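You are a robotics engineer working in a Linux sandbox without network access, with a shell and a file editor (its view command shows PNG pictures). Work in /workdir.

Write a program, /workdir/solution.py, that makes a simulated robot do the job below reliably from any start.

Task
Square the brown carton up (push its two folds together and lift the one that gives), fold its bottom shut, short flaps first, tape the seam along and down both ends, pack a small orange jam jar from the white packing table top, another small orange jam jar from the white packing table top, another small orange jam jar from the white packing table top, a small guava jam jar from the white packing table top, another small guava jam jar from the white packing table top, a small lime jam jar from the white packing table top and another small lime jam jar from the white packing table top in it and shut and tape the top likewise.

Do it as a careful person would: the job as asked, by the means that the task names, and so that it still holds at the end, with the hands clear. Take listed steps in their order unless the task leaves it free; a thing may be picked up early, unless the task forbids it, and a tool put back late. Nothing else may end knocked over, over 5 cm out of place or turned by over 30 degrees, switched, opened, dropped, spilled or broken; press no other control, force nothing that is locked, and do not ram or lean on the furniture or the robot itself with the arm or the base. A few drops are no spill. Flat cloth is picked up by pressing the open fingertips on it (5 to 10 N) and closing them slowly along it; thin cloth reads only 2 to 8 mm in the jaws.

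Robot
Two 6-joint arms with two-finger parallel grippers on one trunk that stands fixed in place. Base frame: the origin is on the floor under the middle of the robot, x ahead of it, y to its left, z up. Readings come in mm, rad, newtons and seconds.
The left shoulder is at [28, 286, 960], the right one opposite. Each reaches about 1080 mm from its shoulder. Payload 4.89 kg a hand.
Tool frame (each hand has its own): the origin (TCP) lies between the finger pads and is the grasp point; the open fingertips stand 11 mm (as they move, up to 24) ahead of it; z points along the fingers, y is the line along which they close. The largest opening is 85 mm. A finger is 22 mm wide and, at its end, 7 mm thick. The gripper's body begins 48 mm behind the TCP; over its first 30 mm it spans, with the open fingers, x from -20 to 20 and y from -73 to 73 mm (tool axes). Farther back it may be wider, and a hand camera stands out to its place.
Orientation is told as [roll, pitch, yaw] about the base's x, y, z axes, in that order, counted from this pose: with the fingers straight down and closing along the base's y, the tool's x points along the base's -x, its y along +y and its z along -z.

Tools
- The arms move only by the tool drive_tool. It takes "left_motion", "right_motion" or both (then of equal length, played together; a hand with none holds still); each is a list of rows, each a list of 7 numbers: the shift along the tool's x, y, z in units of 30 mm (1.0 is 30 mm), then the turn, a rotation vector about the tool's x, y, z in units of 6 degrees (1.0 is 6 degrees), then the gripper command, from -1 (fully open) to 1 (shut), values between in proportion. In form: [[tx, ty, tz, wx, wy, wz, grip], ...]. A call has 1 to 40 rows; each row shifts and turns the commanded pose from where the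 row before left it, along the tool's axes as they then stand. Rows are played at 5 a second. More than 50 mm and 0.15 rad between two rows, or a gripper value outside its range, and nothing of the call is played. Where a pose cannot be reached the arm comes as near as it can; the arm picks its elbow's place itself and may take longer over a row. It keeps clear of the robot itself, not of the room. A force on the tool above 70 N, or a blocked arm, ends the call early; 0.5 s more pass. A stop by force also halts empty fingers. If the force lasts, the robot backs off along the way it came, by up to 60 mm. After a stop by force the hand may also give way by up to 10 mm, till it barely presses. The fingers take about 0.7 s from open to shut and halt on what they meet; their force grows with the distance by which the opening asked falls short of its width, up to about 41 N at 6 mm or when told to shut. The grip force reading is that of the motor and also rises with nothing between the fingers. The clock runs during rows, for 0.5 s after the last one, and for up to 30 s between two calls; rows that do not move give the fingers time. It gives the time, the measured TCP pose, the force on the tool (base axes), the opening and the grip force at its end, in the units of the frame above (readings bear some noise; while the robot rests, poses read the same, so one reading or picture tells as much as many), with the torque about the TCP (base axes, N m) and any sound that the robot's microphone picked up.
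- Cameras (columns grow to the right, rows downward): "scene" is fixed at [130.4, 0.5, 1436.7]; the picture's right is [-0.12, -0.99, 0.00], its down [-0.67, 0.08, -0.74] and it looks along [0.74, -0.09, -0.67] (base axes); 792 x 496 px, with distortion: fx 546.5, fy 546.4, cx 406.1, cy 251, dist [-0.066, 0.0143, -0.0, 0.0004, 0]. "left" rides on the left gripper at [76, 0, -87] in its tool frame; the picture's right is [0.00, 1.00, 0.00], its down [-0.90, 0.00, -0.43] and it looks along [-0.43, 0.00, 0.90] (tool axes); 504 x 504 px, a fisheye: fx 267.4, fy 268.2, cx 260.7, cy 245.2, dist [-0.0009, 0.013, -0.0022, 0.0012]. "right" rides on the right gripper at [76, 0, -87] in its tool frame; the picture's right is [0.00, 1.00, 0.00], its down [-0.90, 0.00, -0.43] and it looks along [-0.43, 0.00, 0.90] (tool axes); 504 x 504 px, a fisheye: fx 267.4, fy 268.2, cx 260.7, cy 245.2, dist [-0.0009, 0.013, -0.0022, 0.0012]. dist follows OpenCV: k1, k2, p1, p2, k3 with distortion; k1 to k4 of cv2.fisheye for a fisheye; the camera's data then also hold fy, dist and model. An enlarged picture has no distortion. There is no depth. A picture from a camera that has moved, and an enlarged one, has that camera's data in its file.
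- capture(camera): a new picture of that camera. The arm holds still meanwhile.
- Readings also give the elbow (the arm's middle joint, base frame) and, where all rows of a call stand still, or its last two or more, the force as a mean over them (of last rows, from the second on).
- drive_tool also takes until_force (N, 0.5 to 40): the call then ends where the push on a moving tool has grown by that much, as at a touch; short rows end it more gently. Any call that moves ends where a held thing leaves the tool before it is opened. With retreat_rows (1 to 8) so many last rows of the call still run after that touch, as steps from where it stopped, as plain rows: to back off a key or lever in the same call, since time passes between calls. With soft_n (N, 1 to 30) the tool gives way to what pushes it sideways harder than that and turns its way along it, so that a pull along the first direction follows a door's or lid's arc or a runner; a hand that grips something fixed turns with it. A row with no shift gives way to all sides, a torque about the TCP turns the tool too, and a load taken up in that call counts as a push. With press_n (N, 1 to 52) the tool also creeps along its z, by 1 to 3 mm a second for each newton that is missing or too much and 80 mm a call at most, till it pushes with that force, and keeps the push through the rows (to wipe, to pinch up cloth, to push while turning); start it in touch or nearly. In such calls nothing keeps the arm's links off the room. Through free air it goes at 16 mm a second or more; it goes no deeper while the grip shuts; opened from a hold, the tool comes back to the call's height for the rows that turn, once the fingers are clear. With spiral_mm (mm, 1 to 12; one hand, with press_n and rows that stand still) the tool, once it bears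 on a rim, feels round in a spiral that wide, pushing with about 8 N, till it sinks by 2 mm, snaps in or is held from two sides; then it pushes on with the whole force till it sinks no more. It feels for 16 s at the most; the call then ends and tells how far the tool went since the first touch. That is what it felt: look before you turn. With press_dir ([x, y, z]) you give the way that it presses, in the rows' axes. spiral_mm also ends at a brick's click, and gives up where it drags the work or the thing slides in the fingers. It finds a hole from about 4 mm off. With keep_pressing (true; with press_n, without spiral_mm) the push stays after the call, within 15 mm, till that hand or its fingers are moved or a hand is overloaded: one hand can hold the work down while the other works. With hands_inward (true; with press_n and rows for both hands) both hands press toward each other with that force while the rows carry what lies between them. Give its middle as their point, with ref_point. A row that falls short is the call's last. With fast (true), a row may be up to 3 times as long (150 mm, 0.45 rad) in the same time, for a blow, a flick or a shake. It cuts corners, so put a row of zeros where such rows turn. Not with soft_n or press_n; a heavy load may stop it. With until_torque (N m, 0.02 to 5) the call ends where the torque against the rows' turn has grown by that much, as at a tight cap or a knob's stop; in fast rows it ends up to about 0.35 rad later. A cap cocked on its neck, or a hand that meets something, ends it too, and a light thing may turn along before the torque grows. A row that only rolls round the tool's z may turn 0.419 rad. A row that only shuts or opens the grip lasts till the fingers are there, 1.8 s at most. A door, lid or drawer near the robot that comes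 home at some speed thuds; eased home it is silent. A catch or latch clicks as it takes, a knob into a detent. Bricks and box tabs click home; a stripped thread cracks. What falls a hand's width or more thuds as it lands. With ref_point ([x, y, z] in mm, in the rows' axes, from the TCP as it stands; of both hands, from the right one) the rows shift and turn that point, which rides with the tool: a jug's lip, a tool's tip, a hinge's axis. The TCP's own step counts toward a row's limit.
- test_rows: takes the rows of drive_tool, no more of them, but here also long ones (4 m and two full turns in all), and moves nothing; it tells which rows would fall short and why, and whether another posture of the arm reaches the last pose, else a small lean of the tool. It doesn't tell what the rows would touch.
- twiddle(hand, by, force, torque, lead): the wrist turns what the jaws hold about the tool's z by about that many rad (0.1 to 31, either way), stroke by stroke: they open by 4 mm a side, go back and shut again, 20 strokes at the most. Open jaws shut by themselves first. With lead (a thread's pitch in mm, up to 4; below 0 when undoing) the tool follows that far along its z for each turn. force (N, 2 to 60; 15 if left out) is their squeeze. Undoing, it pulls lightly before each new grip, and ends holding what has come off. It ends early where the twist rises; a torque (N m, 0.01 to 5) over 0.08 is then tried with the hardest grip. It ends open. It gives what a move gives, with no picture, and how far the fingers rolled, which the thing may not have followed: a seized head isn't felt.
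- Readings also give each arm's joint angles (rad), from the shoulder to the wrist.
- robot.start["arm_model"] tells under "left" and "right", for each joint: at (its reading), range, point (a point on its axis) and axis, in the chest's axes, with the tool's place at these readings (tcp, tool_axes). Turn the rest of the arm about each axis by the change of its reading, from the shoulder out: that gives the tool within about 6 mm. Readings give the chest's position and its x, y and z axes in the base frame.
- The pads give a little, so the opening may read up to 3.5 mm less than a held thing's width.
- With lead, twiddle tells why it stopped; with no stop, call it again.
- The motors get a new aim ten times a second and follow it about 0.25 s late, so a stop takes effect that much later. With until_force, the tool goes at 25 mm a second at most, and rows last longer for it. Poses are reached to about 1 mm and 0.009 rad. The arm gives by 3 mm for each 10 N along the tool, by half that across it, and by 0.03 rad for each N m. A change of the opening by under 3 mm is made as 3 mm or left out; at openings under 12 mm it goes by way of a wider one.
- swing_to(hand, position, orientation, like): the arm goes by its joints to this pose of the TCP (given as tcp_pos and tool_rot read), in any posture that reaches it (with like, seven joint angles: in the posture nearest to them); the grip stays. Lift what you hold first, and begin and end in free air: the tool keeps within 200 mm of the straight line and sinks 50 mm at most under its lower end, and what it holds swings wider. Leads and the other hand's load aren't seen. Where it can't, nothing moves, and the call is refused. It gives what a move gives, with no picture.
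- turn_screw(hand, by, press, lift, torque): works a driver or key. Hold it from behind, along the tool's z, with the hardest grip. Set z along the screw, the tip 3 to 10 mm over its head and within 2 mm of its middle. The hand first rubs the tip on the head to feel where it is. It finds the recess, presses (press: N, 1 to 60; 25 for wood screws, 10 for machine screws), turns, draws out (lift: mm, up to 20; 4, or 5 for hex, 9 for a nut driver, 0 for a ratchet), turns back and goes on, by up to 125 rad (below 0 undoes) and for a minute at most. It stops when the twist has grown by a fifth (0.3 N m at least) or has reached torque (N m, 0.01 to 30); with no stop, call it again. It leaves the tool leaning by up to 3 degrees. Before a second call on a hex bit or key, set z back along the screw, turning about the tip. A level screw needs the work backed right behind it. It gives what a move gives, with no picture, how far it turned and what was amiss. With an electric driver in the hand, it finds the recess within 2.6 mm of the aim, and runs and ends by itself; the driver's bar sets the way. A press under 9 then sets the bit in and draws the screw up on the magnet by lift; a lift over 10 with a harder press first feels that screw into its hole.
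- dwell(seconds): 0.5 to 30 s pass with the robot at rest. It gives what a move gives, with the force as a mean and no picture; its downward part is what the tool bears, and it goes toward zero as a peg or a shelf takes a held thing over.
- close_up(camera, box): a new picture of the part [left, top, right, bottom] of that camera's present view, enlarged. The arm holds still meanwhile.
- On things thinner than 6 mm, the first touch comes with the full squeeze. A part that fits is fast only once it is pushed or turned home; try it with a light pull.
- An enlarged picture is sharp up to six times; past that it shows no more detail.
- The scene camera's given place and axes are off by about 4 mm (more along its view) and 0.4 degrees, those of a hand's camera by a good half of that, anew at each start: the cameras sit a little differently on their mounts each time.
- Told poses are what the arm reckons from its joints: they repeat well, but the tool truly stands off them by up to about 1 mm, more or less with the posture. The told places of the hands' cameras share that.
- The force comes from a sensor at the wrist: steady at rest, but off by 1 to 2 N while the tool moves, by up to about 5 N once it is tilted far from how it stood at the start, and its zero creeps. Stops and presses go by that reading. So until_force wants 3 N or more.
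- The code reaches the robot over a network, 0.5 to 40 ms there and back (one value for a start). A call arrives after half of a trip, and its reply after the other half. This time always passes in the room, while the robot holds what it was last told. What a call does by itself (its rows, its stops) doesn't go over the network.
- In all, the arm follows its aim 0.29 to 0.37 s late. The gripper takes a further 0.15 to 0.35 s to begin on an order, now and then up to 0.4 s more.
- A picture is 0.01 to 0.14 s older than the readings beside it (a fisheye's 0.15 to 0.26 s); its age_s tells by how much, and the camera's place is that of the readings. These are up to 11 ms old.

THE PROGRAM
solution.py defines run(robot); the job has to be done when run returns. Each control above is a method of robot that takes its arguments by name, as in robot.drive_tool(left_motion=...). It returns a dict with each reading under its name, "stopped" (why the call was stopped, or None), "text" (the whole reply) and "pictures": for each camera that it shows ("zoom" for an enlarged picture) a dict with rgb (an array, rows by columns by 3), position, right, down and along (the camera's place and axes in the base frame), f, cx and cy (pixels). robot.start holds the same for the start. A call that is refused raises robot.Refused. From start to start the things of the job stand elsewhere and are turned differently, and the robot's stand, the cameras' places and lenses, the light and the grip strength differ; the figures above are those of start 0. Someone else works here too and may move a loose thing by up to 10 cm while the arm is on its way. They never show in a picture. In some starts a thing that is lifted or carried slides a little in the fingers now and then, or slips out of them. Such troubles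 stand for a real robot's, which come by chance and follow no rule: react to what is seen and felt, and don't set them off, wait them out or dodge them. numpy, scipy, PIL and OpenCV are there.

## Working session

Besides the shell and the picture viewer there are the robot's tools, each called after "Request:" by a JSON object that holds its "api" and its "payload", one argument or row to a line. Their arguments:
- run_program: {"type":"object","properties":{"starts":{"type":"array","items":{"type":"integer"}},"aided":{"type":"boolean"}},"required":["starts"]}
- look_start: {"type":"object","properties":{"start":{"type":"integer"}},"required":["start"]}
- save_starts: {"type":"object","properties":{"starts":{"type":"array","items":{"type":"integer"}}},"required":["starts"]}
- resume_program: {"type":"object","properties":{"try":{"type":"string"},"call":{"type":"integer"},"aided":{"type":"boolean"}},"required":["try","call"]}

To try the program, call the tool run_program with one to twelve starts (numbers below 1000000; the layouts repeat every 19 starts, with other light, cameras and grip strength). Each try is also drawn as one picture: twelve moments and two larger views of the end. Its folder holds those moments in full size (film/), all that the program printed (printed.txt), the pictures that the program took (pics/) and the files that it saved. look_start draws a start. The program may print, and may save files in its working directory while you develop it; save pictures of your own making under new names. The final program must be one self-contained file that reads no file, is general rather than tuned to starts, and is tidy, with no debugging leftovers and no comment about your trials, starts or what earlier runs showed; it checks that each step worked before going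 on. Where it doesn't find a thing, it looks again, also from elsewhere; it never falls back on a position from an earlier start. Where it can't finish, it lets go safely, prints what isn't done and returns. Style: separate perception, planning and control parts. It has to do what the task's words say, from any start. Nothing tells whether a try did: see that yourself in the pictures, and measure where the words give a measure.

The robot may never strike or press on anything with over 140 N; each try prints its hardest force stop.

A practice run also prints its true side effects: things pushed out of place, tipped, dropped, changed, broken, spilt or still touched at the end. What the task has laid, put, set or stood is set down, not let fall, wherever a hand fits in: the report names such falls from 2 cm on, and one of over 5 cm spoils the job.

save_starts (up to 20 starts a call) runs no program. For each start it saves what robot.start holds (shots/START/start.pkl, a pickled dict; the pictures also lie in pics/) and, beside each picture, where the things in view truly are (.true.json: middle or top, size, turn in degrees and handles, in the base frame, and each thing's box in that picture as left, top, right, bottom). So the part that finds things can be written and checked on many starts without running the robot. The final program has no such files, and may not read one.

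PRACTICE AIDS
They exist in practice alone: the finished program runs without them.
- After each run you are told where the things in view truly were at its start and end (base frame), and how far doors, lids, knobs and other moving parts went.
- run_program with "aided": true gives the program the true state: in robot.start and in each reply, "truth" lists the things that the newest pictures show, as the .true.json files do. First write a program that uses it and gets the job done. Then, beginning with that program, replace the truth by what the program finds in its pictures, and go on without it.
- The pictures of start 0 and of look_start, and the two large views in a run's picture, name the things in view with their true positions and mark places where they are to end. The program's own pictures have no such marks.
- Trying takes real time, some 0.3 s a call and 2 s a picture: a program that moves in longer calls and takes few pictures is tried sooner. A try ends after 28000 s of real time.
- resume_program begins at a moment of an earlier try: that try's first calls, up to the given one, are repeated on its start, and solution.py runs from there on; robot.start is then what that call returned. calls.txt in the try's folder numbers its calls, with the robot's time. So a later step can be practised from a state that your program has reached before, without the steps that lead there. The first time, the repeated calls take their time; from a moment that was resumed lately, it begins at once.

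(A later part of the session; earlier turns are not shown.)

```bash
cd /workdir && cat src/p0_geometry.py src/p1_model.py src/p2_room.py src/p3_things.py
```

```text
import copy
import dataclasses
import functools
import itertools

import cv2
import numpy as np
from scipy.optimize import least_squares
from scipy.spatial.transform import Rotation

HANDS = ('left', 'right')
OTHER = {'left': 'right', 'right': 'left'}
DOWN = np.diag([-1.0, 1.0, -1.0])
UP = np.array([0.0, 0.0, 1.0])


class Trouble(Exception):
    """A step could not be done, or did not hold up to its check."""


# ----------------------------------------------------------------------------
# Geometry: poses are 4 x 4 matrices, lengths in mm, angles in degrees
# ----------------------------------------------------------------------------

def vec(*v):
    return np.array(v, float)


def unit(v):
    v = np.asarray(v, float)
    return v / np.linalg.norm(v, axis=-1, keepdims=True)


def sin(a):
    return np.sin(np.radians(a))


def cos(a):
    return np.cos(np.radians(a))


def rx(a):
    return np.array([[1, 0, 0], [0, cos(a), -sin(a)], [0, sin(a), cos(a)]])


def ry(a):
    return np.array([[cos(a), 0, sin(a)], [0, 1, 0], [-sin(a), 0, cos(a)]])


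def rz(a):
    return np.array([[cos(a), -sin(a), 0], [sin(a), cos(a), 0], [0, 0, 1]])


def pose(p=(0, 0, 0), R=None):
    M = np.eye(4)
    M[:3, 3] = p
    if R is not None:
        M[:3, :3] = R
    return M


def shift(x=0.0, y=0.0, z=0.0):
    return pose((x, y, z))


def turn(R):
    return pose(R=R)


def inv(M):
    return pose(-M[:3, :3].T @ M[:3, 3], M[:3, :3].T)


def apply(M, points):
    return np.asarray(points, float) @ M[:3, :3].T + M[:3, 3]


def heading(M):
    return np.degrees(np.arctan2(M[1, 0], M[0, 0]))


def wrap(a, period=360.0):
    return (a + period / 2) % period - period / 2


def rotvec(R):
    return Rotation.from_matrix(R).as_rotvec()


def blend(a, b, s):
    step = Rotation.from_rotvec(s * rotvec(a[:3, :3].T @ b[:3, :3])).as_matrix()
    return pose(a[:3, 3] * (1 - s) + b[:3, 3] * s, a[:3, :3] @ step)


def aim_tool(p, z, x):
    """Tool pose at p with its fingers along z and its camera side toward x."""
    z = unit(z)
    x = unit(np.asarray(x, float) - z * (z @ x))
    return pose(p, np.c_[x, np.cross(z, x), z])


def segment_gap(a, b, c, d):
    """Distance between the segments a-b and c-d, over any leading axes."""
    u, v, w = b - a, d - c, a - c
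    uu, uv, vv = (u * u).sum(-1) + 1e-9, (u * v).sum(-1), (v * v).sum(-1) + 1e-9
    uw, vw = (u * w).sum(-1), (v * w).sum(-1)
    s = np.clip((uv * vw - vv * uw) / (uu * vv - uv * uv + 1e-9), 0, 1)
    t = np.clip((uv * s + vw) / vv, 0, 1)
    s = np.clip((uv * t - uw) / uu, 0, 1)
    return np.linalg.norm(w + s[..., None] * u - t[..., None] * v, axis=-1)


# ----------------------------------------------------------------------------
# The robot's own shape and joints
# ----------------------------------------------------------------------------

FINGER = 11.0
CAMERA_AT = vec(76, 0, -87)
CAMERA_AXES = np.c_[[0, 1, 0], [-0.9035, 0, -0.4286], [-0.4286, 0, 0.9035]]


def tip_length(gap):
    """How far the fingertips stand ahead of the grasp point at this opening."""
    return float(np.interp(gap, [0, 30, 45, 60, 85], [24, 23.7, 22.3, 19, 11]))


class Solid:
    """A convex obstacle, bounded by planes."""

    def __init__(self, frame, low, high, cuts=()):
        planes = [(-np.eye(3)[i], -low[i]) for i in range(3)] + [(np.eye(3)[i], high[i]) for i in range(3)]
        planes += [(unit(n), unit(n) @ p) for n, p in cuts]
        self.normals = np.array([frame[:3, :3] @ n for n, _ in planes])
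        self.offsets = np.array([d for _, d in planes]) + self.normals @ frame[:3, 3]

    def distance(self, points):
        d = points @ self.normals.T - self.offsets
        return np.maximum(d.max(-1), np.linalg.norm(np.maximum(d[..., :6], 0), axis=-1))


class Arm:
    """Joints and bounding capsules of one arm; poses are given in the work frame."""

    UPPER, FORE, SIDE, DROP, TOOL = 425.0, 392.0, 134.0, 100.0, 242.0
    LIMITS = np.array([[-2.967, 2.967], [-1.658, 1.954], [0.035, 2.862], [-1.152, 4.764], [0.0, 2.967],
                       [-3.054, 3.054]])
    LINK_RADII = [62, 60, 52, 58, 42, 41, 41, 40]
    HAND = [((0, -48, -62), (0, 48, -62), 23), ((40, 0, -110), (83, 0, -96), 19), ((-38, 0, -88), (-38, 0, -105), 19)]
    FIRST_MOVING = 4
    SELF_PAIRS = np.array([(a, b) for a in range(5, 13) for b in range(3)] + [(a, 4) for a in range(8, 13)] + [(4, 0)])

    def __init__(self, hand, chest):
        self.sign = 1.0 if hand == 'left' else -1.0
        self.chest = chest
        self.root = vec(60, 420 * self.sign, 0)
        self.beam = Solid(chest, (-120, -555, -260), (160, 555, -162))

    @property
    def place(self):
        return apply(self.chest, self.root)

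    def joints(self, poses):
        """Joint angles for tool poses, and by how many mm each pose lies out of reach."""
        M, s = inv(self.chest) @ np.asarray(poses), self.sign
        t = M[:, :3, 2]
        W = M[:, :3, 3] - self.TOOL * t - self.root
        r = np.hypot(W[:, 0], W[:, 1])
        az = np.arctan2(W[:, 1], W[:, 0]) + s * np.arcsin(np.minimum(1, self.SIDE / r))
        d, a = np.c_[np.cos(az), np.sin(az), 0 * az], np.c_[-np.sin(az), np.cos(az), 0 * az]
        q5 = np.arccos(np.clip(-s * (t * a).sum(1), -1, 1))
        ps = np.arctan2((t * d).sum(1), t[:, 2]) - np.pi / 2
        e = np.sin(ps)[:, None] * d + np.cos(ps)[:, None] * UP
        P = W - self.DROP * e
        x, z = (P * d).sum(1), P[:, 2]
        q3 = np.arccos(np.clip((x * x + z * z - self.UPPER ** 2 - self.FORE ** 2) / (2 * self.UPPER * self.FORE), -1, 1))
        q2 = np.arctan2(x, z) - np.arctan2(self.FORE * np.sin(q3), self.UPPER + self.FORE * np.cos(q3))
        q4 = (q2 + q3 + np.pi / 2 - ps + 1.3) % (2 * np.pi) - 1.3
        q6 = np.arctan2(-s * (t * np.cross(-e, M[:, :3, 0])).sum(1), -(e * M[:, :3, 0]).sum(1))
        beyond = np.maximum(np.hypot(x, z) - self.UPPER - self.FORE, self.SIDE + 40 - r)
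        return np.c_[-s * az, q2, q3, q4, q5, q6], beyond

    def chain(self, q):
        """Tool poses and the links' end points for rows of joint angles."""
        s, az = self.sign, -self.sign * q[:, 0]
        d, inward = np.c_[np.cos(az), np.sin(az), 0 * az], -s * np.c_[-np.sin(az), np.cos(az), 0 * az]

        def ray(angle):
            return np.sin(angle)[:, None] * d + np.cos(angle)[:, None] * UP

        B = self.root + 0 * d
        E = B + self.UPPER * ray(q[:, 1])
        W1 = E + self.FORE * ray(q[:, 1] + q[:, 2])
        ps = q[:, 1] + q[:, 2] - q[:, 3] + np.pi / 2
        e = ray(ps)
        t = np.sin(q[:, 4:5]) * ray(ps + np.pi / 2) + np.cos(q[:, 4:5]) * inward
        W2 = W1 + self.SIDE * inward
        W = W2 + self.DROP * e
        x = -e * np.cos(q[:, 5:6]) + s * np.cross(t, e) * np.sin(q[:, 5:6])
        M = np.tile(np.eye(4), (len(q), 1, 1))
        M[:, :3] = np.stack([x, np.cross(t, x), t, W + self.TOOL * t], -1)
        links = np.array([(B - 130 * UP, B), (B, B + 150 * inward), (B + 138 * inward, E + 138 * inward),
                          (E + 150 * inward, E), (E + 7 * inward, W1 + 7 * inward), (W1 - 10 * inward, W2),
                          (W2 - 20 * e, W), (W - 20 * t, W + 122 * t)])
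        return self.chest @ M, apply(self.chest, links.transpose(2, 0, 1, 3))

    def capsules(self, q, gap, held=()):
        """End points and radii: eight links, three parts of the hand, two fingers, then what is held."""
        M, links = self.chain(q)
        fingers = [((0, k * (gap / 2 + 4), tip_length(gap) - 9), (0, k * (gap / 4 + 26), -40), 9) for k in (1, -1)]
        parts = self.HAND + fingers + list(held)
        ends = np.array([p[:2] for p in parts], float)
        hand = np.einsum('nij,ckj->ncki', M[:, :3, :3], ends) + M[:, None, None, :3, 3]
        return np.concatenate([links, hand], 1), np.array(self.LINK_RADII + [p[2] for p in parts], float)

    def own_margin(self, q, ends, radii):
        """Room in mm before the arm meets itself, its stand, a joint's end or a stretched wrist."""
        a, b = self.SELF_PAIRS.T
        body = segment_gap(ends[:, a, 0], ends[:, a, 1], ends[:, b, 0], ends[:, b, 1]) - radii[a] - radii[b]
        stand = self.beam.distance(ends[:, 5:]).min(-1) - radii[5:]
        limit = np.minimum(q - self.LIMITS[:, 0], self.LIMITS[:, 1] - q).min(1)
        return np.min([body.min(1) - 30, stand.min(1) - 30, 250 * (limit - 0.04), 250 * (q[:, 4] - 0.25)], 0)


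# ----------------------------------------------------------------------------
# Planning: the room that a motion has, and routes through free air
# ----------------------------------------------------------------------------

class Plan:
    """Named strokes of one hand or both; its first stroke is a start in free air."""

    def __init__(self, gaps, touch=(), held=None, **notes):
        self.gaps, self.touch, self.held, self.notes, self.strokes = gaps, touch, held or {}, notes, []

    def add(self, name, paths, **pace):
        self.strokes.append((name, {h: np.reshape(p, (-1, 4, 4)) for h, p in paths.items()}, pace))
        return self

    @property
    def start(self):
        return {h: p[0] for h, p in self.strokes[0][1].items()}

    def beside(self, other):
        """This plan played together with a plan of the same strokes for the other hand."""
        plan = Plan({**self.gaps, **other.gaps}, self.touch, **self.notes)
        plan.strokes = [(name, {**a, **b}, pace) for (name, a, pace), (_, b, _) in zip(self.strokes, other.strokes)]
        return plan

    def frames(self):
        """The poses of the hands at every waypoint."""
        rows = {h: [p] for h, p in self.start.items()}
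        for _, paths, _ in self.strokes[1:]:
            for i in range(max(map(len, paths.values()))):
                for h, row in rows.items():
                    row.append(paths[h][min(i, len(paths[h]) - 1)] if h in paths else row[-1])
        return {h: np.array(row) for h, row in rows.items()}


class Room:
    """What the arms have to keep clear of; margins are mm beyond the least clearance."""

    AMPLE = 15.0
    ALONG = np.linspace(0, 1, 7)[:, None]
    FIRST_HAND, FIRST_FINGER = 7, 11

    def __init__(self, chest):
        self.solids = {}
        self.place_robot(chest)

    def place_robot(self, chest):
        self.chest, self.arms = chest, {h: Arm(h, chest) for h in HANDS}

    def margins(self, joints, gaps, held, touch=(), others=None):
        """Margin at every row of joint angles; hands and what they hold may meet the solids in touch.

        others gives the joint angles and opening of a hand that stands still."""
        found, shapes = [], []
        for h, q in joints.items():
            arm = self.arms[h]
            ends, radii = arm.capsules(q, gaps[h], held.get(h, ()))
            found.append(arm.own_margin(q, ends, radii))
            radii = self.padded(radii)
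            shapes.append((ends, radii))
            points = ends[:, :, :1] + self.ALONG * (ends[:, :, 1:] - ends[:, :, :1])
            for name, solids in self.solids.items():
                last = None if name not in touch else self.FIRST_FINGER if name == 'table' else self.FIRST_HAND
                parts = slice(arm.FIRST_MOVING, last)
                found += [(solid.distance(points[:, parts]).min(-1) - radii[parts]).min(-1) for solid in solids]
        for h, (q, gap) in (others or {}).items():
            if h not in joints:
                ends, radii = self.arms[h].capsules(q[None], gap, held.get(h, ()))
                shapes.append((ends, self.padded(radii)))
        if len(shapes) == 2:
            (a, ra), (b, rb) = shapes
            apart = segment_gap(a[:, :, None, 0], a[:, :, None, 1], b[:, None, :, 0], b[:, None, :, 1]) - ra[:, None] - rb
            apart[:, self.FIRST_HAND:, self.FIRST_HAND:] += self.AMPLE
            found.append(apart.min((1, 2)))
        return np.min(found, 0)

    def padded(self, radii):
        return radii + np.where(np.arange(len(radii)) < self.FIRST_HAND, 12.0, 2.0)

    def without(self, *names):
        room = copy.copy(self)
        room.solids = {name: solids for name, solids in self.solids.items() if name not in names}
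        return room

    def clearance(self, points):
        """The margin of points of the carton from the other things on and round the table."""
        solids = itertools.chain(*self.without('table', 'carton').solids.values())
        return min(solid.distance(points).min() for solid in solids) - 5

    def margin(self, plan, place=None, others=None):
        """The least margin of a plan, moved to place if that is given."""
        joints, least = {}, np.inf
        for h, poses in plan.frames.items():
            joints[h], beyond = self.arms[h].joints(poses if place is None else place @ poses)
            least = min(least, -beyond.max() - 5)
            if np.abs(np.diff(joints[h], axis=0)).max(initial=0) > 2.0:
                return -500.0
        return least if least < -20 else min(least, self.margins(joints, plan.gaps, plan.held, plan.touch, others).min())

    def best(self, plans, place=None, others=None):
        """The first plan with ample margin, else the one with the most; and that margin."""
        choice, most = None, -np.inf
        for plan in plans:
            margin = self.margin(plan, place, others)
            if margin > most:
                choice, most = plan, margin
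            if most >= self.AMPLE:
                break
        return choice, min(most, self.AMPLE)

    def route(self, start, goal, gaps, held, others):
        """Joint paths through free air from start to goal, or None."""
        ends = self.margins({h: np.array([start[h], goal[h]]) for h in goal}, gaps, held, (), others)
        chance = np.random.default_rng(0)
        for attempt in range(400):
            spread = min(30.0 + 3 * attempt, 260.0) if attempt else 0.0
            knots = {h: self.detour(h, start[h], goal[h], spread, chance) for h in goal}
            steps = np.max([np.abs(np.diff(k, axis=0)) @ (30, 30, 20, 12, 10, 4) for k in knots.values()], 0)
            at = np.r_[0, np.cumsum(steps + 0.1)]
            samples = np.linspace(0, at[-1], int(at[-1]) + 2)
            path = {h: np.array([np.interp(samples, at, k[:, j]) for j in range(6)]).T for h, k in knots.items()}
            wanted = np.min([ends[0] - 3 + 3 * samples, ends[1] - 3 + 3 * samples[::-1], 0 * samples + 10], 0)
            if (self.margins(path, gaps, held, (), others) >= wanted).all():
                return path
        return None

    def detour(self, hand, start, goal, spread, chance):
        """Four knots from start to goal; the inner two lie off the straight way by about spread, mostly higher."""
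        if not spread:
            return np.linspace(start, goal, 4)
        arm = self.arms[hand]
        inner = start + np.sort(np.clip(chance.uniform(-0.4, 1.4, 2), 0, 1))[:, None] * (goal - start)
        poses = arm.chain(inner)[0]
        poses[:, :3, 3] += spread * (chance.normal(size=(2, 3)) * (0.4, 0.4, 0.3) + (0, 0, 0.7))
        inner[:, :5] = arm.joints(poses)[0][:, :5]
        return np.vstack([start, inner, goal])


# ----------------------------------------------------------------------------
# The shapes of the things
# ----------------------------------------------------------------------------

LONG, WIDE, CARD = 210.0, 140.0, 3.5
FLAP_END = 114.0                      # from the middle of the walls to the edge of a straight flap
HINGE = 39.0                          # from the middle of the walls to a short flap's hinge
LID = HINGE + 5.75                    # from the middle of the walls to the outside of the shut long flaps
FLAPS = {'near': (0, 106.75, 0, 72.0), 'far': (180, 106.75, 0, 72.0),       # heading, distance, height, length
         'right': (90, 71.75, 4, 71.0), 'left': (-90, 71.75, 4, 71.0)}
JAR_RADIUS, JAR_HEIGHT = 21.5, 52.0
JAR_ORDER = ['orange'] * 3 + ['guava'] * 2 + ['lime'] * 2
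JAR_SLOTS = [(76, 0, 90), (-76, 0, 90), (44, 40, 0), (-44, 40, 0), (0, 0, 0),     # x, y, the jaws' closing line
             (44, -40, 0), (-44, -40, 0)]
TABLE_SIZE, TABLE_BOARD = (760.0, 600.0), 22.0
LEAFLET_SLOPE = unit((0, 136, 264))

GUN_GRIPS = [pose((-45, -17.8, 33), ry(-tilt) @ DOWN @ rz(180)) for tilt in (20, 35)]
GUN_ROLLER, ROLLER_RADIUS = vec(141.5, -50.4, 29), 12.0
GUN_PARTS = [((-140, -18, 29), (-30, -18, 29), 18), ((36, 11, 29), (36, 11, 29), 55), ((90, -30, 29), (135, -45, 29), 26)]


def hinge(top, flap):
    """A flap's hinge frame (x inward, z up); top lies between the upper short hinges, x along the seam."""
    angle, distance, height, _ = FLAPS[flap]
    return top @ pose((0, 0, height), rz(angle)) @ shift(-distance)


def outline(low, high):
    """Points along the twelve edges of a box."""
    grid = np.array(list(itertools.product(*[np.linspace(a, b, int((b - a) / 22) + 2) for a, b in zip(low, high)])))
    return grid[(np.isclose(grid, low) | np.isclose(grid, high)).sum(1) >= 2]


OUTSIDE = vec(LONG / 2 + CARD, WIDE / 2 + CARD)
FLAT_OUTLINE = outline((-LONG / 2, -FLAP_END, 0), (LONG / 2 + WIDE, FLAP_END, 12))
TUBE_OUTLINE = outline((-OUTSIDE[0] - 6, -FLAP_END, -OUTSIDE[1]), (OUTSIDE[0] + 6, FLAP_END, OUTSIDE[1]))
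BOX_OUTLINE = outline((*-OUTSIDE, -FLAP_END), (*OUTSIDE, LID))
BOTTOM_UP, UPRIGHT = shift(z=FLAP_END + HINGE), shift(z=LID + HINGE)     # from the table to the upper short hinges


def table_solids():
    return [Solid(np.eye(4), (-20, -10, -80), (TABLE_SIZE[0] + 20, TABLE_SIZE[1], 0))]


def surroundings():
    """Space past the table's back and its far corner, where furniture may stand."""
    return [Solid(np.eye(4), (TABLE_SIZE[0] + 15, 110, -700), (2000, 2000, 170)),
            Solid(np.eye(4), (TABLE_SIZE[0] + 55, 150, -700), (2000, 2000, 255)),
            Solid(np.eye(4), (-1000, TABLE_SIZE[1] - 20, -700), (2000, 2000, 275))]


def leaflet_solids(foot):
    """The standing leaflet; foot lies in the middle of its front edge."""
    return [Solid(foot, (-216, -5, 0), (216, 200, 268), [(np.cross((1, 0, 0), LEAFLET_SLOPE), vec(0, -5, 0))])]


def gun_solids(gun):
    return [Solid(gun, (-155, -30, 0), (-15, -5, 48)), Solid(gun, (-16, -42, 0), (90, 64, 58)),
            Solid(gun, (90, -64, 0), (155, -10, 58))]


def jar_solids(places):
    return [Solid(shift(*p[:2]), (-20, -20, 0), (20, 20, JAR_HEIGHT)) for p in places]


def carton_solids(top, opened=0.0, shut=False):
    """An upright carton whose upper flaps are shut, or lean outward by opened."""
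    out, up = (0, 8) if shut else (72 * sin(opened), 6 + 72 * cos(max(opened - 15, 0)))
    return [Solid(top, (-110 - out, -75, -160), (110 + out, 75, up)), Solid(top, (-110, -75 - out, 0), (110, 75 + out, up))]


def carried(frame, parts):
    """Capsules given in a thing's frame, as seen from the tool that holds it at frame."""
    return [(apply(inv(frame), a), apply(inv(frame), b), r) for a, b, r in parts]


SHUT, STRAIGHT = (90.0,) * 4, (0.0,) * 4


@dataclasses.dataclass(frozen=True, eq=False)
class Carton:
    """The carton as it is on the table.

    It lies on a long wall, with place under that wall, while pitch is None; else place lies under its middle and
    it is tipped by pitch. The angles of the flaps at its two ends are in the order of FLAPS."""

    place: np.ndarray
    pitch: float = 0.0
    corner: float = 90.0
    upper: tuple = STRAIGHT
    lower: tuple = STRAIGHT

    def but(self, **changes):
        return dataclasses.replace(self, **changes)

    @property
    def middle(self):
        """The frame of its middle: x along the long walls, z toward the upper end."""
        if self.pitch is None:
            return self.place @ pose((WIDE / 2 * cos(self.corner), 0, CARD + WIDE / 2 * sin(self.corner)), rx(90))
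        height = OUTSIDE[0] if self.pitch else LID if self.lower == SHUT else FLAP_END
        return self.place @ pose((0, 0, height), ry(self.pitch))

    @property
    def top(self):
        return self.middle @ shift(z=HINGE)

    def panels(self):
        """The four walls and eight flaps, as frames and half sizes."""
        across, middle = WIDE / 2 * vec(cos(self.corner), sin(self.corner), 0), self.middle
        sides = [((-LONG / 2, 0, 0), self.corner - 90), ((LONG / 2, 0, 0), self.corner + 90), (-across, 90), (across, -90)]
        boxes = []
        for (at, angle), width, (_, _, height, length), upper, lower in zip(
                sides, (WIDE, WIDE, LONG, LONG), FLAPS.values(), self.upper, self.lower):
            wall = middle @ pose(at, rz(angle)) @ shift(-CARD / 2)
            boxes.append((wall, (CARD / 2, width / 2, HINGE + height)))
            for end, fold in ((1, upper), (-1, lower)):
                flap = wall @ pose((0, 0, end * (HINGE + height)), ry(end * fold)) @ shift(z=end * length / 2)
                boxes.append((flap, (CARD / 2, width / 2 - CARD * (width == WIDE), length / 2)))
        return boxes

    def solids(self):
        """Obstacles for the arms: the walls as one block, and each flap."""
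        panels = self.panels()
        low, high = ((-LONG / 2, -FLAP_END, 0), (LONG / 2 + WIDE, FLAP_END, 14))
        if self.corner < 10:
            return [Solid(self.place, low, high)]
        slant = WIDE / 2 * abs(cos(self.corner))
        half = vec(OUTSIDE[0] + slant, WIDE / 2 * sin(self.corner) + CARD, LID) + 2
        return [Solid(self.middle, -half, half)] + [Solid(frame, -vec(*size) - 4, vec(*size) + 4)
                                                    for i, (frame, size) in enumerate(panels) if i % 3]
```

```bash
cd /workdir && cat src/p4_plans.py src/p4b_layout.py
```

```text
# ----------------------------------------------------------------------------
# Planning: the motions of each step, each in several variants
# ----------------------------------------------------------------------------

def raised(poses, height):
    return {h: shift(z=height) @ M for h, M in poses.items()}


def together(waypoints):
    return {h: [w[h] for w in waypoints] for h in waypoints[0]}


def slide_plans(flat, goal):
    """Both hands press on the flat carton and slide it; flat lies under its lower long wall."""
    for y, right, spins in itertools.product((0, -30, 35, 75), (170, 120), ((0, 0), (0, 180), (180, 180))):
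        def at(frame, z):
            return {h: frame @ pose((x, y, z + top + tip_length(60)), DOWN @ rz(spin))
                    for h, x, top, spin in zip(HANDS, (-55, right), (9, 12), spins)}

        plan = Plan(dict.fromkeys(HANDS, 60), ('table', 'carton')).add('start', at(flat, 90))
        plan.add('lower', at(flat, 8)).add('press', at(flat, -3), speed=25, rest=1)
        plan.add('slide', at(goal, -3), speed=60, spin=15)
        yield plan.add('leave', at(goal, 70))


SQUARE_SHIFT, OVERBEND = 90.0, 141.0


def fold_tips(flat, corner, slope, push, spins):
    """Fingertip edges on both folds, with the carton's corner at this angle and its lower wall at this slope."""
    along, normal = vec(cos(corner - slope), 0, sin(corner - slope)), vec(-sin(corner - slope), 0, cos(corner - slope))
    foot = vec(LONG / 2 + np.interp(corner, [25, 80], [0, SQUARE_SHIFT]), 0, CARD + np.interp(slope, [0, 10], [0, 3]))
    lean = np.interp(corner, [35, 95], [0, 30])
    left = foot + LONG * vec(-cos(slope), 0, sin(slope)) + CARD * normal + lean / 3 * along
    left[2] = max(left[2] - np.interp(corner, [35, 60], [5.5, 0]), 1.5 + 2 * FINGER * sin(lean))
    right = foot + WIDE * along - CARD * normal
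    right[2] = max(1.5, right[2] - np.interp(corner, [15, 60], [6, 16]))
    right[0] += 16 * np.tan(np.radians(max(corner - slope - 90, 0))) - push
    return {'left': flat @ pose(left, ry(-lean)) @ pose((-FINGER, 0, tip_length(30)), DOWN @ rz(spins[0])),
            'right': flat @ pose(right) @ pose((FINGER, 0, tip_length(30)), DOWN @ rz(spins[1]))}


def square_plan(flat, spins, slack=0.0):
    """Push the folds together, lift the right one, and bend on past square so that the carton stays open."""
    def at(corner, slope=0):
        push = np.interp(corner, [2, 8, 16, 30, 50], [slack + 25, slack + 22, slack + 8, slack, 0])
        return fold_tips(flat, corner, slope, push, spins)

    def moved(poses, left, right):
        return {h: pose(flat[:3, :3] @ d) @ poses[h] for h, d in zip(HANDS, (left, right))}

    on = fold_tips(flat, 2, 0, 0, spins)
    beside = moved(on, (-8, 0, 0), (8, 0, 0))
    slopes = np.linspace(0, OVERBEND - 95, 8)
    plan = Plan(dict.fromkeys(HANDS, 30), ('table', 'carton'), spins=spins).add('start', raised(beside, 80))
    plan.add('lower', raised(beside, 12)).add('beside', beside, speed=40).add('beside', {'left': on['left']}, speed=25)
    plan.add('touch', {'right': fold_tips(flat, 2, 0, 18, spins)['right']}, speed=12, until_force=6)
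    plan.add('push', {'right': at(2)['right']}, speed=25)
    plan.add('lift', together([at(c) for c in (5, 8, 12, 16)]), speed=60, rest=2)
    plan.add('open', together([at(c) for c in range(20, 96, 5)]), speed=60, rest=1)
    plan.add('bend', together([at(95 + s, s) for s in slopes[1:]]), speed=60, rest=8)
    plan.add('back', together([at(95 + s, s) for s in slopes[-2::-1]]), speed=60)
    clear = moved(at(95), (-20, 0, 10), (40, 0, 0))
    plan.add('leave', clear, speed=40)
    return plan.add('leave', moved(clear, (-25, 0, 60), (0, 0, 50)))


def square_plans(flat):
    return (square_plan(flat, (0, s)) for s in (0, 180))


def lying_middle(flat, corner=85.0):
    """The middle of the squared carton: x along its long walls, y toward its top flaps."""
    return flat @ shift(WIDE / 2 * cos(corner), 0, CARD + WIDE / 2 * sin(corner))


def stand_way(lying, place):
    """The poses that the carton's middle passes as it is stood on its top flaps."""
    way = [blend(lying, place @ pose((0, 0, FLAP_END), rx(-90)), s) for s in np.linspace(0, 1, 10)]
    for M in way:
        M[2, 3] = np.abs(M[2, :3]) @ (OUTSIDE[0], FLAP_END, OUTSIDE[1]) + 10
    return way


def stand_plans(lying, place, corner=85.0):
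    """The left hand pinches the left bottom flap and stands the carton on its top flaps."""
    way = stand_way(lying, place)
    standing = shift(z=-10) @ way[-1]
    flap = pose((-FLAPS['near'][1], 0, 0), ry(90 - corner))
    for pitch, side in itertools.product((55, 40, 28), (-1, 1)):
        grip = flap @ aim_tool((0, -92, -15), (0, sin(pitch), -cos(pitch)), (0, -side, 0))
        plan = Plan({'left': 50}, ('carton',), grip=grip).add('start', {'left': lying @ grip @ shift(z=-90)})
        plan.add('reach', {'left': lying @ grip}, speed=80)
        plan.add('turn', {'left': [M @ grip for M in way]}, speed=100, spin=35)
        plan.add('set', {'left': standing @ grip}, speed=20)
        yield plan.add('leave', {'left': standing @ grip @ shift(z=-80)})


def flap_tip(frame, angle, radius, lean, clear=0.0, side=0.0, gap=0.0, spin=0, pad=False):
    """Tool pose that holds a flap at this angle from outside; frame is its hinge and the hand leans outward.

    The push comes from the edge of the fingertips or, with pad, from the pad of the outer finger."""
    half = 3.5 if pad else FINGER
    along, normal = vec(sin(angle), 0, cos(angle)), vec(-cos(angle), 0, sin(angle))
    across, finger = vec(cos(lean), 0, sin(lean)), vec(-sin(lean), 0, cos(lean))
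    if angle + lean >= 0:
        tip = radius * along + (CARD / 2 + clear + half * abs(normal @ across)) * normal
    else:
        tip = 72 * along - (72 - radius) * finger - (CARD / 2 + clear + half) * across
    tip = tip + (0, side, 0) + (gap / 2 + half) * pad * across
    return frame @ pose(tip, ry(-lean)) @ pose((0, 0, tip_length(gap)), DOWN @ rz(spin))


def sweep(opened, last):
    """The angles that a flap passes from where it stands."""
    first = -opened - 12 if opened else 0
    return np.linspace(first, last, int((last - first) / 10) + 2)


def short_flap_plans(top, opened):
    """Both hands fold the short flaps; the right one, wide open, then holds them both down."""
    for right_lean, (turned, left_lean), (mine, other, side), spin in itertools.product(
            (25, 5), ((0, 15), (180, 15), (0, 0), (180, 0)), (('near', 'far', -20), ('far', 'near', 20)), (-90, 90)):
        def right(angle, lean=None, clear=0):
            lean = np.interp(angle, [10, 60], [right_lean, 25]) if lean is None else lean
            radius = np.interp(angle, [50, 90], [55, 60.5])
            return flap_tip(hinge(top, mine), angle, radius, lean, clear, side, 85, spin, pad=True)

        def left(angle, clear=0):
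            radius, lean = np.interp(angle, [40, 90], [53, 47]), np.interp(angle, [0, 90], [left_lean, 40])
            return flap_tip(hinge(top, other), angle, radius, lean, clear, spin=turned)

        angles = sweep(opened, 100)
        clear = 8 if opened else 22
        outside = {'left': left(angles[0], clear), 'right': right(angles[0], clear=clear)}
        plan = Plan({'left': 0, 'right': 85}, ('carton',))
        plan.add('start', {h: M @ shift(z=-65) for h, M in outside.items()}).add('lower', outside, speed=100)
        plan.add('fold', {'left': [left(a) for a in angles], 'right': [right(a) for a in angles]}, speed=50, rest=1)
        plan.add('bridge', {'right': [right(97, a) for a in (15, 7, 0)] + [shift(z=-8) @ right(97, 0)]}, speed=50, rest=1)
        plan.add('leave', {'left': [left(70), left(70) @ shift(z=-70)]}, speed=120)
        yield plan.add('release', {'right': shift(z=90) @ right(97, 0)}, speed=120)


def long_flap_plan(hand, top, opened, radii, leans, **tool):
    angles = sweep(opened, 90)

    def at(angle, clear=0):
        radius = np.interp(angle, [-20, 0, 30, 90], [55 if opened else radii[0], *radii])
        return flap_tip(hinge(top, hand), angle, radius, np.interp(angle, [0, 90], leans), clear, **tool)

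    outside = at(angles[0], 8 if opened else 22)
    plan = Plan({hand: tool.get('gap', 0)}, ('carton',), spin=tool['spin']).add('start', {hand: outside @ shift(z=-65)})
    plan.add('lower', {hand: outside}, speed=100)
    return plan.add('fold', {hand: [at(a) for a in angles]}, speed=40, rest=1), at(90)


def left_flap_plans(top, opened):
    """The left hand folds the left long flap, from its middle, and stays on it until it is relieved."""
    for leans, spin in itertools.product(((20, 45), (5, 35)), (0, 180)):
        plan, shut = long_flap_plan('left', top, opened, (67, 59, 42), leans, spin=spin)
        plan.add('press', {'left': shift(z=-8) @ shut}, speed=30, rest=1)
        yield plan.add('leave', {'left': [shift(z=10) @ shut, shift(z=20) @ shut @ shift(z=-70)]}, speed=100)


def two_tips(top, first, second, lean, spin):
    """Tool pose with the fingertips' lower corners at two points, leaning to the right of their line."""
    first, second = vec(*first), vec(*second)
    along = unit(second - first)
    aside = unit(np.cross(along, UP))
    up = np.cross(aside, along)
    z, x = -(cos(lean) * up + sin(lean) * aside), cos(lean) * aside - sin(lean) * up
    gap = np.linalg.norm(second - first) - 7
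    return top @ aim_tool((first + second) / 2 - FINGER * x - tip_length(gap) * z, z, x) @ turn(rz(spin))


def right_flap_plans(top, opened):
    """The right hand folds the right long flap and holds both long flaps, with a fingertip on each.

    Once the tape has joined them, it goes aside to the right flap's edge, out of the gun's way."""
    surface = LID - HINGE
    for leans, aside in (((15, 45), 50), ((5, 25), 40), ((-8, 10), 33)):
        def across(first, second, y=14, away=0):
            return {'right': two_tips(top, (25, y - away, surface + first), (75, -14 - away, surface + second), 45, 0)}

        def edge(z, away=0):
            return {'right': two_tips(top, (-28, -56 - away, surface + z), (28, -56 - away, surface + z), aside, 0)}

        plan, shut = long_flap_plan('right', top, opened, (67, 62, 57), leans, side=-50, gap=50, spin=0)
        plan.add('hold', together([across(7, 0, -12), across(7, 0), across(-5, -5)]), speed=40, spin=20, rest=2)
        plan.add('aside', across(8, 8), speed=40).add('aside', together([across(12, 12, away=65), edge(12, 8)]), speed=100)
        plan.add('aside', together([edge(4), edge(-5)]), speed=30, rest=1)
        yield plan.add('leave', {'right': [edge(12)['right'], edge(20)['right'] @ shift(z=-70)]}, speed=80)


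def seam_point(s):
    """The roller's middle and the carton's normal, s mm along the seam from the near wall's upper edge."""
    edge, rim = vec(-LONG / 2 - CARD, -CARD / 2), vec(-LONG / 2, LID - HINGE)
    marks = np.cumsum([ROLLER_RADIUS * np.radians(25), np.linalg.norm(rim - edge), ROLLER_RADIUS * np.radians(65)])
    angle = np.interp(s, [0, *marks], [0, 25, 25, 90])
    normal = vec(-cos(angle), sin(angle))
    point = edge + (rim - edge) * np.interp(s, marks[:2], [0, 1]) + (max(s - marks[2], 0), min(s, 0))
    return point + ROLLER_RADIUS * normal, normal


SEAM_TOP = 27.1                       # where the flat part of the seam begins


def roller_give(tilt, normal):
    """How far the roller yields for each newton that pushes it along normal; most of it is a turn of the wrist."""
    soft, normal = vec(cos(tilt + 10), sin(tilt + 10)), vec(*normal)
    return 0.3 * normal + 1.6 * soft * (soft @ normal)


def gun_pose(top, grip, centre, tilt, normal=(0, 0), push=0.0):
    """Tool pose that pushes the roller at centre (x, z) against normal; the gun's nose leads by tilt."""
    x, z = vec(*centre) - push * roller_give(tilt, normal)
    R = ry(-tilt) @ np.c_[[0, 0, -1], [-1, 0, 0], [0, 1, 0]]
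    return top @ pose(vec(x, 0, z) - R @ GUN_ROLLER, R) @ grip


ROLLER_PUSHES = {'on': (0, (-1, 0), 4.0), 'top': (-33, (0, 1), 7.0), 'round': (-48, (1, 0), 4.5)}   # tilt, normal, newtons
CUT_TILTS = (-44, -40, -36, -32)


def tape_plan(top, grip):
    """The left hand rolls the tape up the near wall, along the seam and down the far wall, and cuts it."""
    first, flat, last = (push for _, _, push in ROLLER_PUSHES.values())

    def along(s, push=None):
        centre, normal = seam_point(s)
        push = np.interp(s, [10, 28], [first, flat]) if push is None else push
        return gun_pose(top, grip, centre, np.interp(s, [-25, 10, 40, 150, 240], [0, -25, -35, -35, -42]), normal, push)

    def wall(z, push=last, tilt=-48):
        return gun_pose(top, grip, (LONG / 2 + CARD + ROLLER_RADIUS, z), tilt, (1, 0), push)

    plan = Plan({'left': 22}, ('carton',), {'left': carried(grip, GUN_PARTS)})
    plan.add('start', {'left': pose(top[:3, :3] @ (-35, 0, 25)) @ along(-38, -6)})
    plan.add('near', {'left': along(-38, -6)}, rest=2).add('on', {'left': along(-38)}, speed=20, rest=2)
    plan.add('up', {'left': [along(s) for s in (-28, -20, -14, -8, *np.arange(-4, 29, 2.5))]}, speed=35, spin=15)
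    plan.add('top', {'left': along(34)}, speed=20, spin=15, rest=2).add('join', {'left': along(48)}, speed=20, rest=1)
    plan.add('along', {'left': [along(s) for s in np.linspace(60, SEAM_TOP + LONG, 8)]}, speed=40, spin=15, rest=1)
    plan.add('over', {'left': [gun_pose(top, grip, c, -42) for c in ((123, 24), (132, 12))] + [wall(-8, -5, -44)]}, speed=40)
    plan.add('round', {'left': wall(-8)}, speed=20, rest=2).add('down', {'left': wall(-52)}, speed=22, rest=1)
    for tilt in CUT_TILTS:
        plan.add(f'cut {tilt}', {'left': wall(-52, tilt=tilt)}, speed=40, spin=15, rest=1)
    away = pose(top[:3, :3] @ (22, 0, 0)) @ wall(-52, tilt=-38)
    return plan.add('leave', {'left': away}, speed=30).add('leave', {'left': shift(z=90) @ away}, speed=100)


def drooped(grip, angle):
    """The grip on the gun after its nose has sunk in the jaws."""
    return pose(grip[:3, 3], ry(-angle) @ grip[:3, :3])


def gun_plan(gun, grip):
    """Straight down onto the gun's handle, and up with it; the same way puts it back."""
    at = gun @ grip
    plan = Plan({'left': 55}, ('gun',)).add('start', {'left': at @ shift(z=-90)})
    return plan.add('reach', {'left': at}, speed=100).add('lift', {'left': shift(z=110) @ at}, speed=100)


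class Carry:
    """One lift of the carton whose bottom is shut; start and goal lie on the table under its middle.

    It is tipped from one pitch to another: 0 is bottom up, a quarter turn either way is on end, a half turn is upright."""

    def __init__(self, start, goal, pitches):
        self.start, self.goal, self.pitches = start, goal, pitches

    def middle(self, s, clear=0.0):
        """The frame of the carton's middle, not tipped, and its pitch, at this share of the way."""
        pitch = np.interp(s, [0, 1], self.pitches)
        return blend(self.start, self.goal, s) @ shift(z=clear - (BOX_OUTLINE @ ry(pitch)[2]).min()), pitch

    def swept(self):
        middles = [self.middle(s, 12) for s in np.linspace(0.1, 1, 7)]
        return np.vstack([apply(M @ turn(ry(pitch)), BOX_OUTLINE) for M, pitch in middles])

    def plans(self, hand):
        """One hand's part: the carton is held by its long walls, between the fingertips of both hands."""
        normal = vec(0, 1 if hand == 'left' else -1, 0)
        first, last, way = self.middle(0), self.middle(1), [self.middle(s, 12) for s in np.linspace(0, 1, 10)]
        for (lean, spin), offset in itertools.product(((50, 0), (35, 180), (65, 0), (50, 180), (65, 180), (80, 0)),
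                                                      (0, -15, 15, -30, 30, -45, 45)):
            z, x = -(sin(lean) * normal + cos(lean) * UP), sin(lean) * UP - cos(lean) * normal
            tool = aim_tool(OUTSIDE[1] * normal - FINGER * x - tip_length(50) * z, z, x) @ turn(rz(spin))

            def at(middle, push, clear=0):
                frame, pitch = middle
                return {hand: frame @ pose(clear * UP - push * normal, ry(offset + pitch - np.mean(self.pitches))) @ tool}

            plan = Plan({hand: 50}, ('carton',)).add('start', at(first, -45, 50))
            plan.add('reach', at(first, -14), speed=120).add('squeeze', at(first, 2), speed=20, rest=2)
            plan.add('carry', together([at(middle, 2) for middle in way]), speed=80, spin=25)
            plan.add('set', at(last, 2), speed=20, rest=1).add('leave', at(last, -20), speed=40)
            yield plan.add('leave', at(last, -45, 50))


SPREAD, SPREAD_REST = 100.0, 52.0     # how far the top flaps are bent outward, and about where they then stay
SPREAD_PAIRS = (('near', 'far'), ('left', 'right'))


def spread_plans(top, pair):
    """Both hands bend two facing flaps outward, so that the hand has room inside the carton."""
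    for flaps, leans, spins in itertools.product((pair, pair[::-1]), ((20, 20), (5, 25), (25, 5)),
                                                 itertools.product((0, 180), repeat=2)):
        def at(angle, clear=0):
            tips = {}
            for h, flap, lean, spin in zip(HANDS, flaps, leans, spins):
                along, normal = vec(-sin(angle), 0, cos(angle)), vec(cos(angle), 0, sin(angle))
                corner = 42 * along + (CARD / 2 + clear) * normal
                tips[h] = hinge(top, flap) @ pose(corner, ry(-lean)) @ pose((FINGER, 0, tip_length(0)), DOWN @ rz(spin))
            return tips

        plan = Plan(dict.fromkeys(HANDS, 0), ('carton',)).add('start', raised(at(0, 22), 55)).add('lower', at(0, 22), speed=80)
        plan.add('bend', together([at(a) for a in np.linspace(0, SPREAD, 10)]), speed=50, rest=8)
        yield plan.add('leave', together([at(70), at(45), raised(at(35), 55)]), speed=80)


JAR_GRIP = JAR_HEIGHT + 4             # height of the grasp point over a jar's foot


def pick_plan(hand, place, grip):
    at = shift(*place[:2]) @ grip
    plan = Plan({hand: 64}, ('jar',), grip=grip).add('start', {hand: at @ shift(z=-70)})
    plan.add('reach', {hand: at @ shift(z=-32)}, speed=100).add('reach', {hand: at}, speed=25, until_force=10)
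    return plan.add('lift', {hand: shift(z=75) @ at}, speed=100)


def pick_plans(hand, place, leans, first=0):
    """Take a standing jar by its lid and shoulder; the hand leans about its closing line, which is turned from first."""
    for lean, angle in itertools.product(leans, sorted(range(-180, 180, 15), key=abs)):
        depth = np.interp(abs(lean), [0, 40], [0, 16])
        yield pick_plan(hand, place, pose((0, 0, JAR_GRIP - depth), rz(first + angle) @ ry(lean) @ DOWN))


def jar_parts(grip):
    return carried(grip, [((0, 0, 21), (0, 0, 31), 24)])


def put_plans(hand, foot, grip, angles, height, touch):
    """Lower a held jar from this height until its foot is at foot; angles are turns about its own axis."""
    for angle in angles:
        at = foot @ turn(rz(angle)) @ grip
        plan = Plan({hand: 49}, touch, {hand: jar_parts(grip)}, at=at).add('start', {hand: shift(z=height) @ at})
        plan.add('lower', {hand: shift(z=min(height, 90)) @ at}, speed=100)
        plan.add('set', {hand: shift(z=-5) @ at}, speed=25, until_force=4)
        yield plan.add('leave', {hand: [at @ shift(z=-30), shift(z=height - 30) @ at @ shift(z=-30)]}, speed=100)


def pack_plans(hand, top, slot):
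    """Lower an upright jar into its place in the open carton."""
    x, y, angle = slot
    floor = -2 * HINGE + CARD / 2 - CARD * (abs(x) < LONG / 2 - 70)
    grip = pose((0, 0, JAR_GRIP), DOWN)
    inward = -np.sign(y if angle == 0 else x) or 1
    first = -90 * inward if angle == 0 else 90 + 90 * inward
    return put_plans(hand, top @ shift(x, y, floor), grip, (first, first + 180), 165, ('carton', 'table'))


def look_plans(hand, target, source, now, distance=340.0):
    """Poses from which the hand's camera sees target, about from the direction of source; the nearest to now first."""
    toward = np.degrees(np.arctan2(source[1] - target[1], source[0] - target[0])) + (-15 if hand == 'left' else 15)
    found = []
    for rise, aside, roll, farther in itertools.product((60, 72, 50, 85), (0, 25, -25, 50, -50), range(0, 360, 45), (0, 70)):
        back = rz(toward + aside) @ vec(cos(rise), 0, sin(rise))
        tool = aim_tool(target + (distance + farther) * back, -back, UP) @ pose(R=rz(roll)) @ shift(*-CAMERA_AT)
        turned = np.degrees(np.linalg.norm(rotvec(now[:3, :3].T @ tool[:3, :3])))
        found.append((abs(rise - 60) + abs(aside) / 2 + farther / 4 + turned / 5, tool))
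    return [Plan({hand: 85}).add('start', {hand: tool}) for _, tool in sorted(found, key=lambda f: f[0])]


def feel_plans(hand):
    """Touch the table lightly with the fingertips, wherever it is free."""
    for v, u, spin in itertools.product((50, 120, 200, 280), range(60, 701, 40), range(0, 360, 45)):
        tip = pose((u, v, tip_length(30)), rz(spin) @ DOWN)
        plan = Plan({hand: 30}, ('table',)).add('start', {hand: shift(z=90) @ tip})
        plan.add('lower', {hand: shift(z=25) @ tip}, speed=100)
        plan.add('touch', {hand: shift(z=-25) @ tip}, speed=15, until_force=4)
        yield plan.add('leave', {hand: shift(z=90) @ tip}, speed=100)


# ----------------------------------------------------------------------------
# Planning: where on the table each stage takes place
# ----------------------------------------------------------------------------

def roomiest(choices, stages, enough=12.0):
    """The first choice that leaves every stage enough margin, else about the one whose tightest stage has the most."""
    stages, choice, most = list(stages), None, -30.0
    for candidate in choices:
        least = np.inf
        for i, stage in enumerate(stages):
            least = min(least, stage(candidate))
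            if least < min(most + 1.5, enough):
                stages.insert(0, stages.pop(i))
                break
        else:
            choice, most = candidate, least
            if most >= enough:
                break
    return choice, most


def apart(a, b):
    """How unlike two places on the table are, in mm; a degree counts as two."""
    return np.linalg.norm(a[:2, 3] - b[:2, 3]) + 2 * abs(wrap(heading(a) - heading(b)))


class Layout:
    """Places are frames on the table under the carton's middle, with x along the seam and away from the robot."""

    def __init__(self, room):
        self.room = room

    def places(self, angle):
        """Places along the table's front, first those before the robot with the seam at this angle to its gaze."""
        found = []
        for turned, u, back in itertools.product(range(-30, 31, 10), range(220, 541, 30), (0, 20, 45, 75)):
            direction = heading(self.room.chest) + angle + turned
            v = np.abs(rz(direction)[1, :2]) @ OUTSIDE - 6 + back
            aside = apply(inv(self.room.chest), (u, v, 0))[1]
            found.append((abs(turned) * 3 + abs(aside) / 2 + abs(back - 20), pose((u, v, 0), rz(direction))))
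        return [place for _, place in sorted(found, key=lambda f: f[0])]

    def stage(self, plans, *gone):
        plans, room = list(plans), self.room.without('carton', *gone)
        return lambda place: room.best(plans, place)[1]

    def closing(self, top, opened, *gone):
        """The stages of folding and taping one end."""
        tapes = [[self.stage([tape_plan(top, drooped(grip, a))], 'gun', *gone) for a in (0, 7)] for grip in GUN_GRIPS]
        return [lambda place: self.room.clearance(apply(place, BOX_OUTLINE + (0, 0, FLAP_END))) - 5,
                lambda place: max(min(stage(place) for stage in both) for both in tapes),
                *[self.stage(plans(top, opened), *gone) for plans in (right_flap_plans, left_flap_plans, short_flap_plans)]]

    def holding(self, pitch):
        return [self.stage(Carry(np.eye(4), np.eye(4), (pitch, pitch)).plans(h)) for h in HANDS]

    def bottom_place(self, flat, corner=85.0):
        """Where to fold and tape the bottom, if the carton is squared at flat."""
        lying = lying_middle(flat, corner)
        stages = [*self.closing(BOTTOM_UP, 0), *self.holding(0), lambda place: self.standing(lying, place, corner)[1]]
        return roomiest(self.places(60), stages)

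    def top_place(self):
        spreads = [self.stage(spread_plans(UPRIGHT, pair)) for pair in SPREAD_PAIRS]
        packs = [self.stage(pack_plans('right', UPRIGHT, slot), 'jars') for slot in JAR_SLOTS]
        return roomiest(self.places(60), [*self.closing(UPRIGHT, SPREAD_REST, 'jars'), *spreads, *self.holding(180), *packs])

    def standing(self, lying, place, corner=85.0):
        """The best way to stand the carton at place, either way round, and its margin."""
        found = []
        for goal in (place, place @ turn(rz(180))):
            plan, margin = self.room.best(stand_plans(lying, goal, corner))
            swept = np.vstack([apply(M, TUBE_OUTLINE) for M in stand_way(lying, goal)[1:]])
            found.append((plan, min(margin, self.room.clearance(swept))))
        return max(found, key=lambda f: f[1])

    def squaring_place(self, flat):
        """Where to square the flat carton; it stays if there is room."""
        def borne(goal):
            return apply(goal, [(-LONG / 2, -50, 0), (LONG / 2 + WIDE, -50, 0)])[:, 1].min() + 10

        def free(goal):
            return min((self.room.clearance(apply(blend(flat, goal, s), FLAT_OUTLINE)) + 8) / s - 8 for s in (0.2, 0.4, 0.7, 1))

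        def slid(goal):
            return Room.AMPLE if goal is flat else self.room.best(slide_plans(flat, goal))[1]

        goals = [pose((u, v, 0), rz(a)) for u in range(230, 391, 20) for v in range(70, 231, 20) for a in range(-30, 31, 10)]
        goals = [flat] + sorted(goals, key=lambda goal: apart(flat, goal))
        return roomiest(goals, [borne, free, self.stage(square_plans(np.eye(4))), slid])

    def carrying(self, carry):
        """The plan of both hands for one lift, and its margin."""
        plan = Plan.beside(*[self.room.best(carry.plans(h))[0] for h in HANDS])
        return plan, min(self.room.clearance(carry.swept()), self.room.margin(plan))

    def turning(self, start, pitch, goal):
        """The next lift on the way from start, at this pitch, to upright at goal; it passes a place with room to tip."""
        def lifts(between, way):
            stops = [(start, 0), (between, 0), (between, way), (between, 2 * way), (goal, 2 * way)]
            return [Carry(a, b, (p, q)) for (a, p), (b, q) in zip(stops, stops[1:])]

        def margin(carry):
            swept = self.room.clearance(carry.swept())
            return swept if swept < -20 else self.carrying(carry)[1]

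        if abs(pitch) == 180:
            return Carry(start, goal, (pitch, pitch))
        if pitch:
            near = [start] + sorted(self.places(25), key=lambda place: apart(start, place))[:40]
            choices = [Carry(start, place, (pitch, 2 * pitch)) for place in [goal] + near]
            return roomiest(choices, [margin], 6.0)[0]
        choices = (lifts(*c) for c in itertools.product([start] + self.places(25), (-90, 90)))
        steps, least = roomiest(choices, [lambda steps, i=i: margin(steps[i]) for i in (2, 1, 0, 3)], 8.0)
        if steps is None:
            return None
        direct = Carry(start, steps[1].goal, steps[1].pitches)
        return direct if margin(direct) > min(least, 8.0) - 2 or steps[0].goal is start else steps[0]
```

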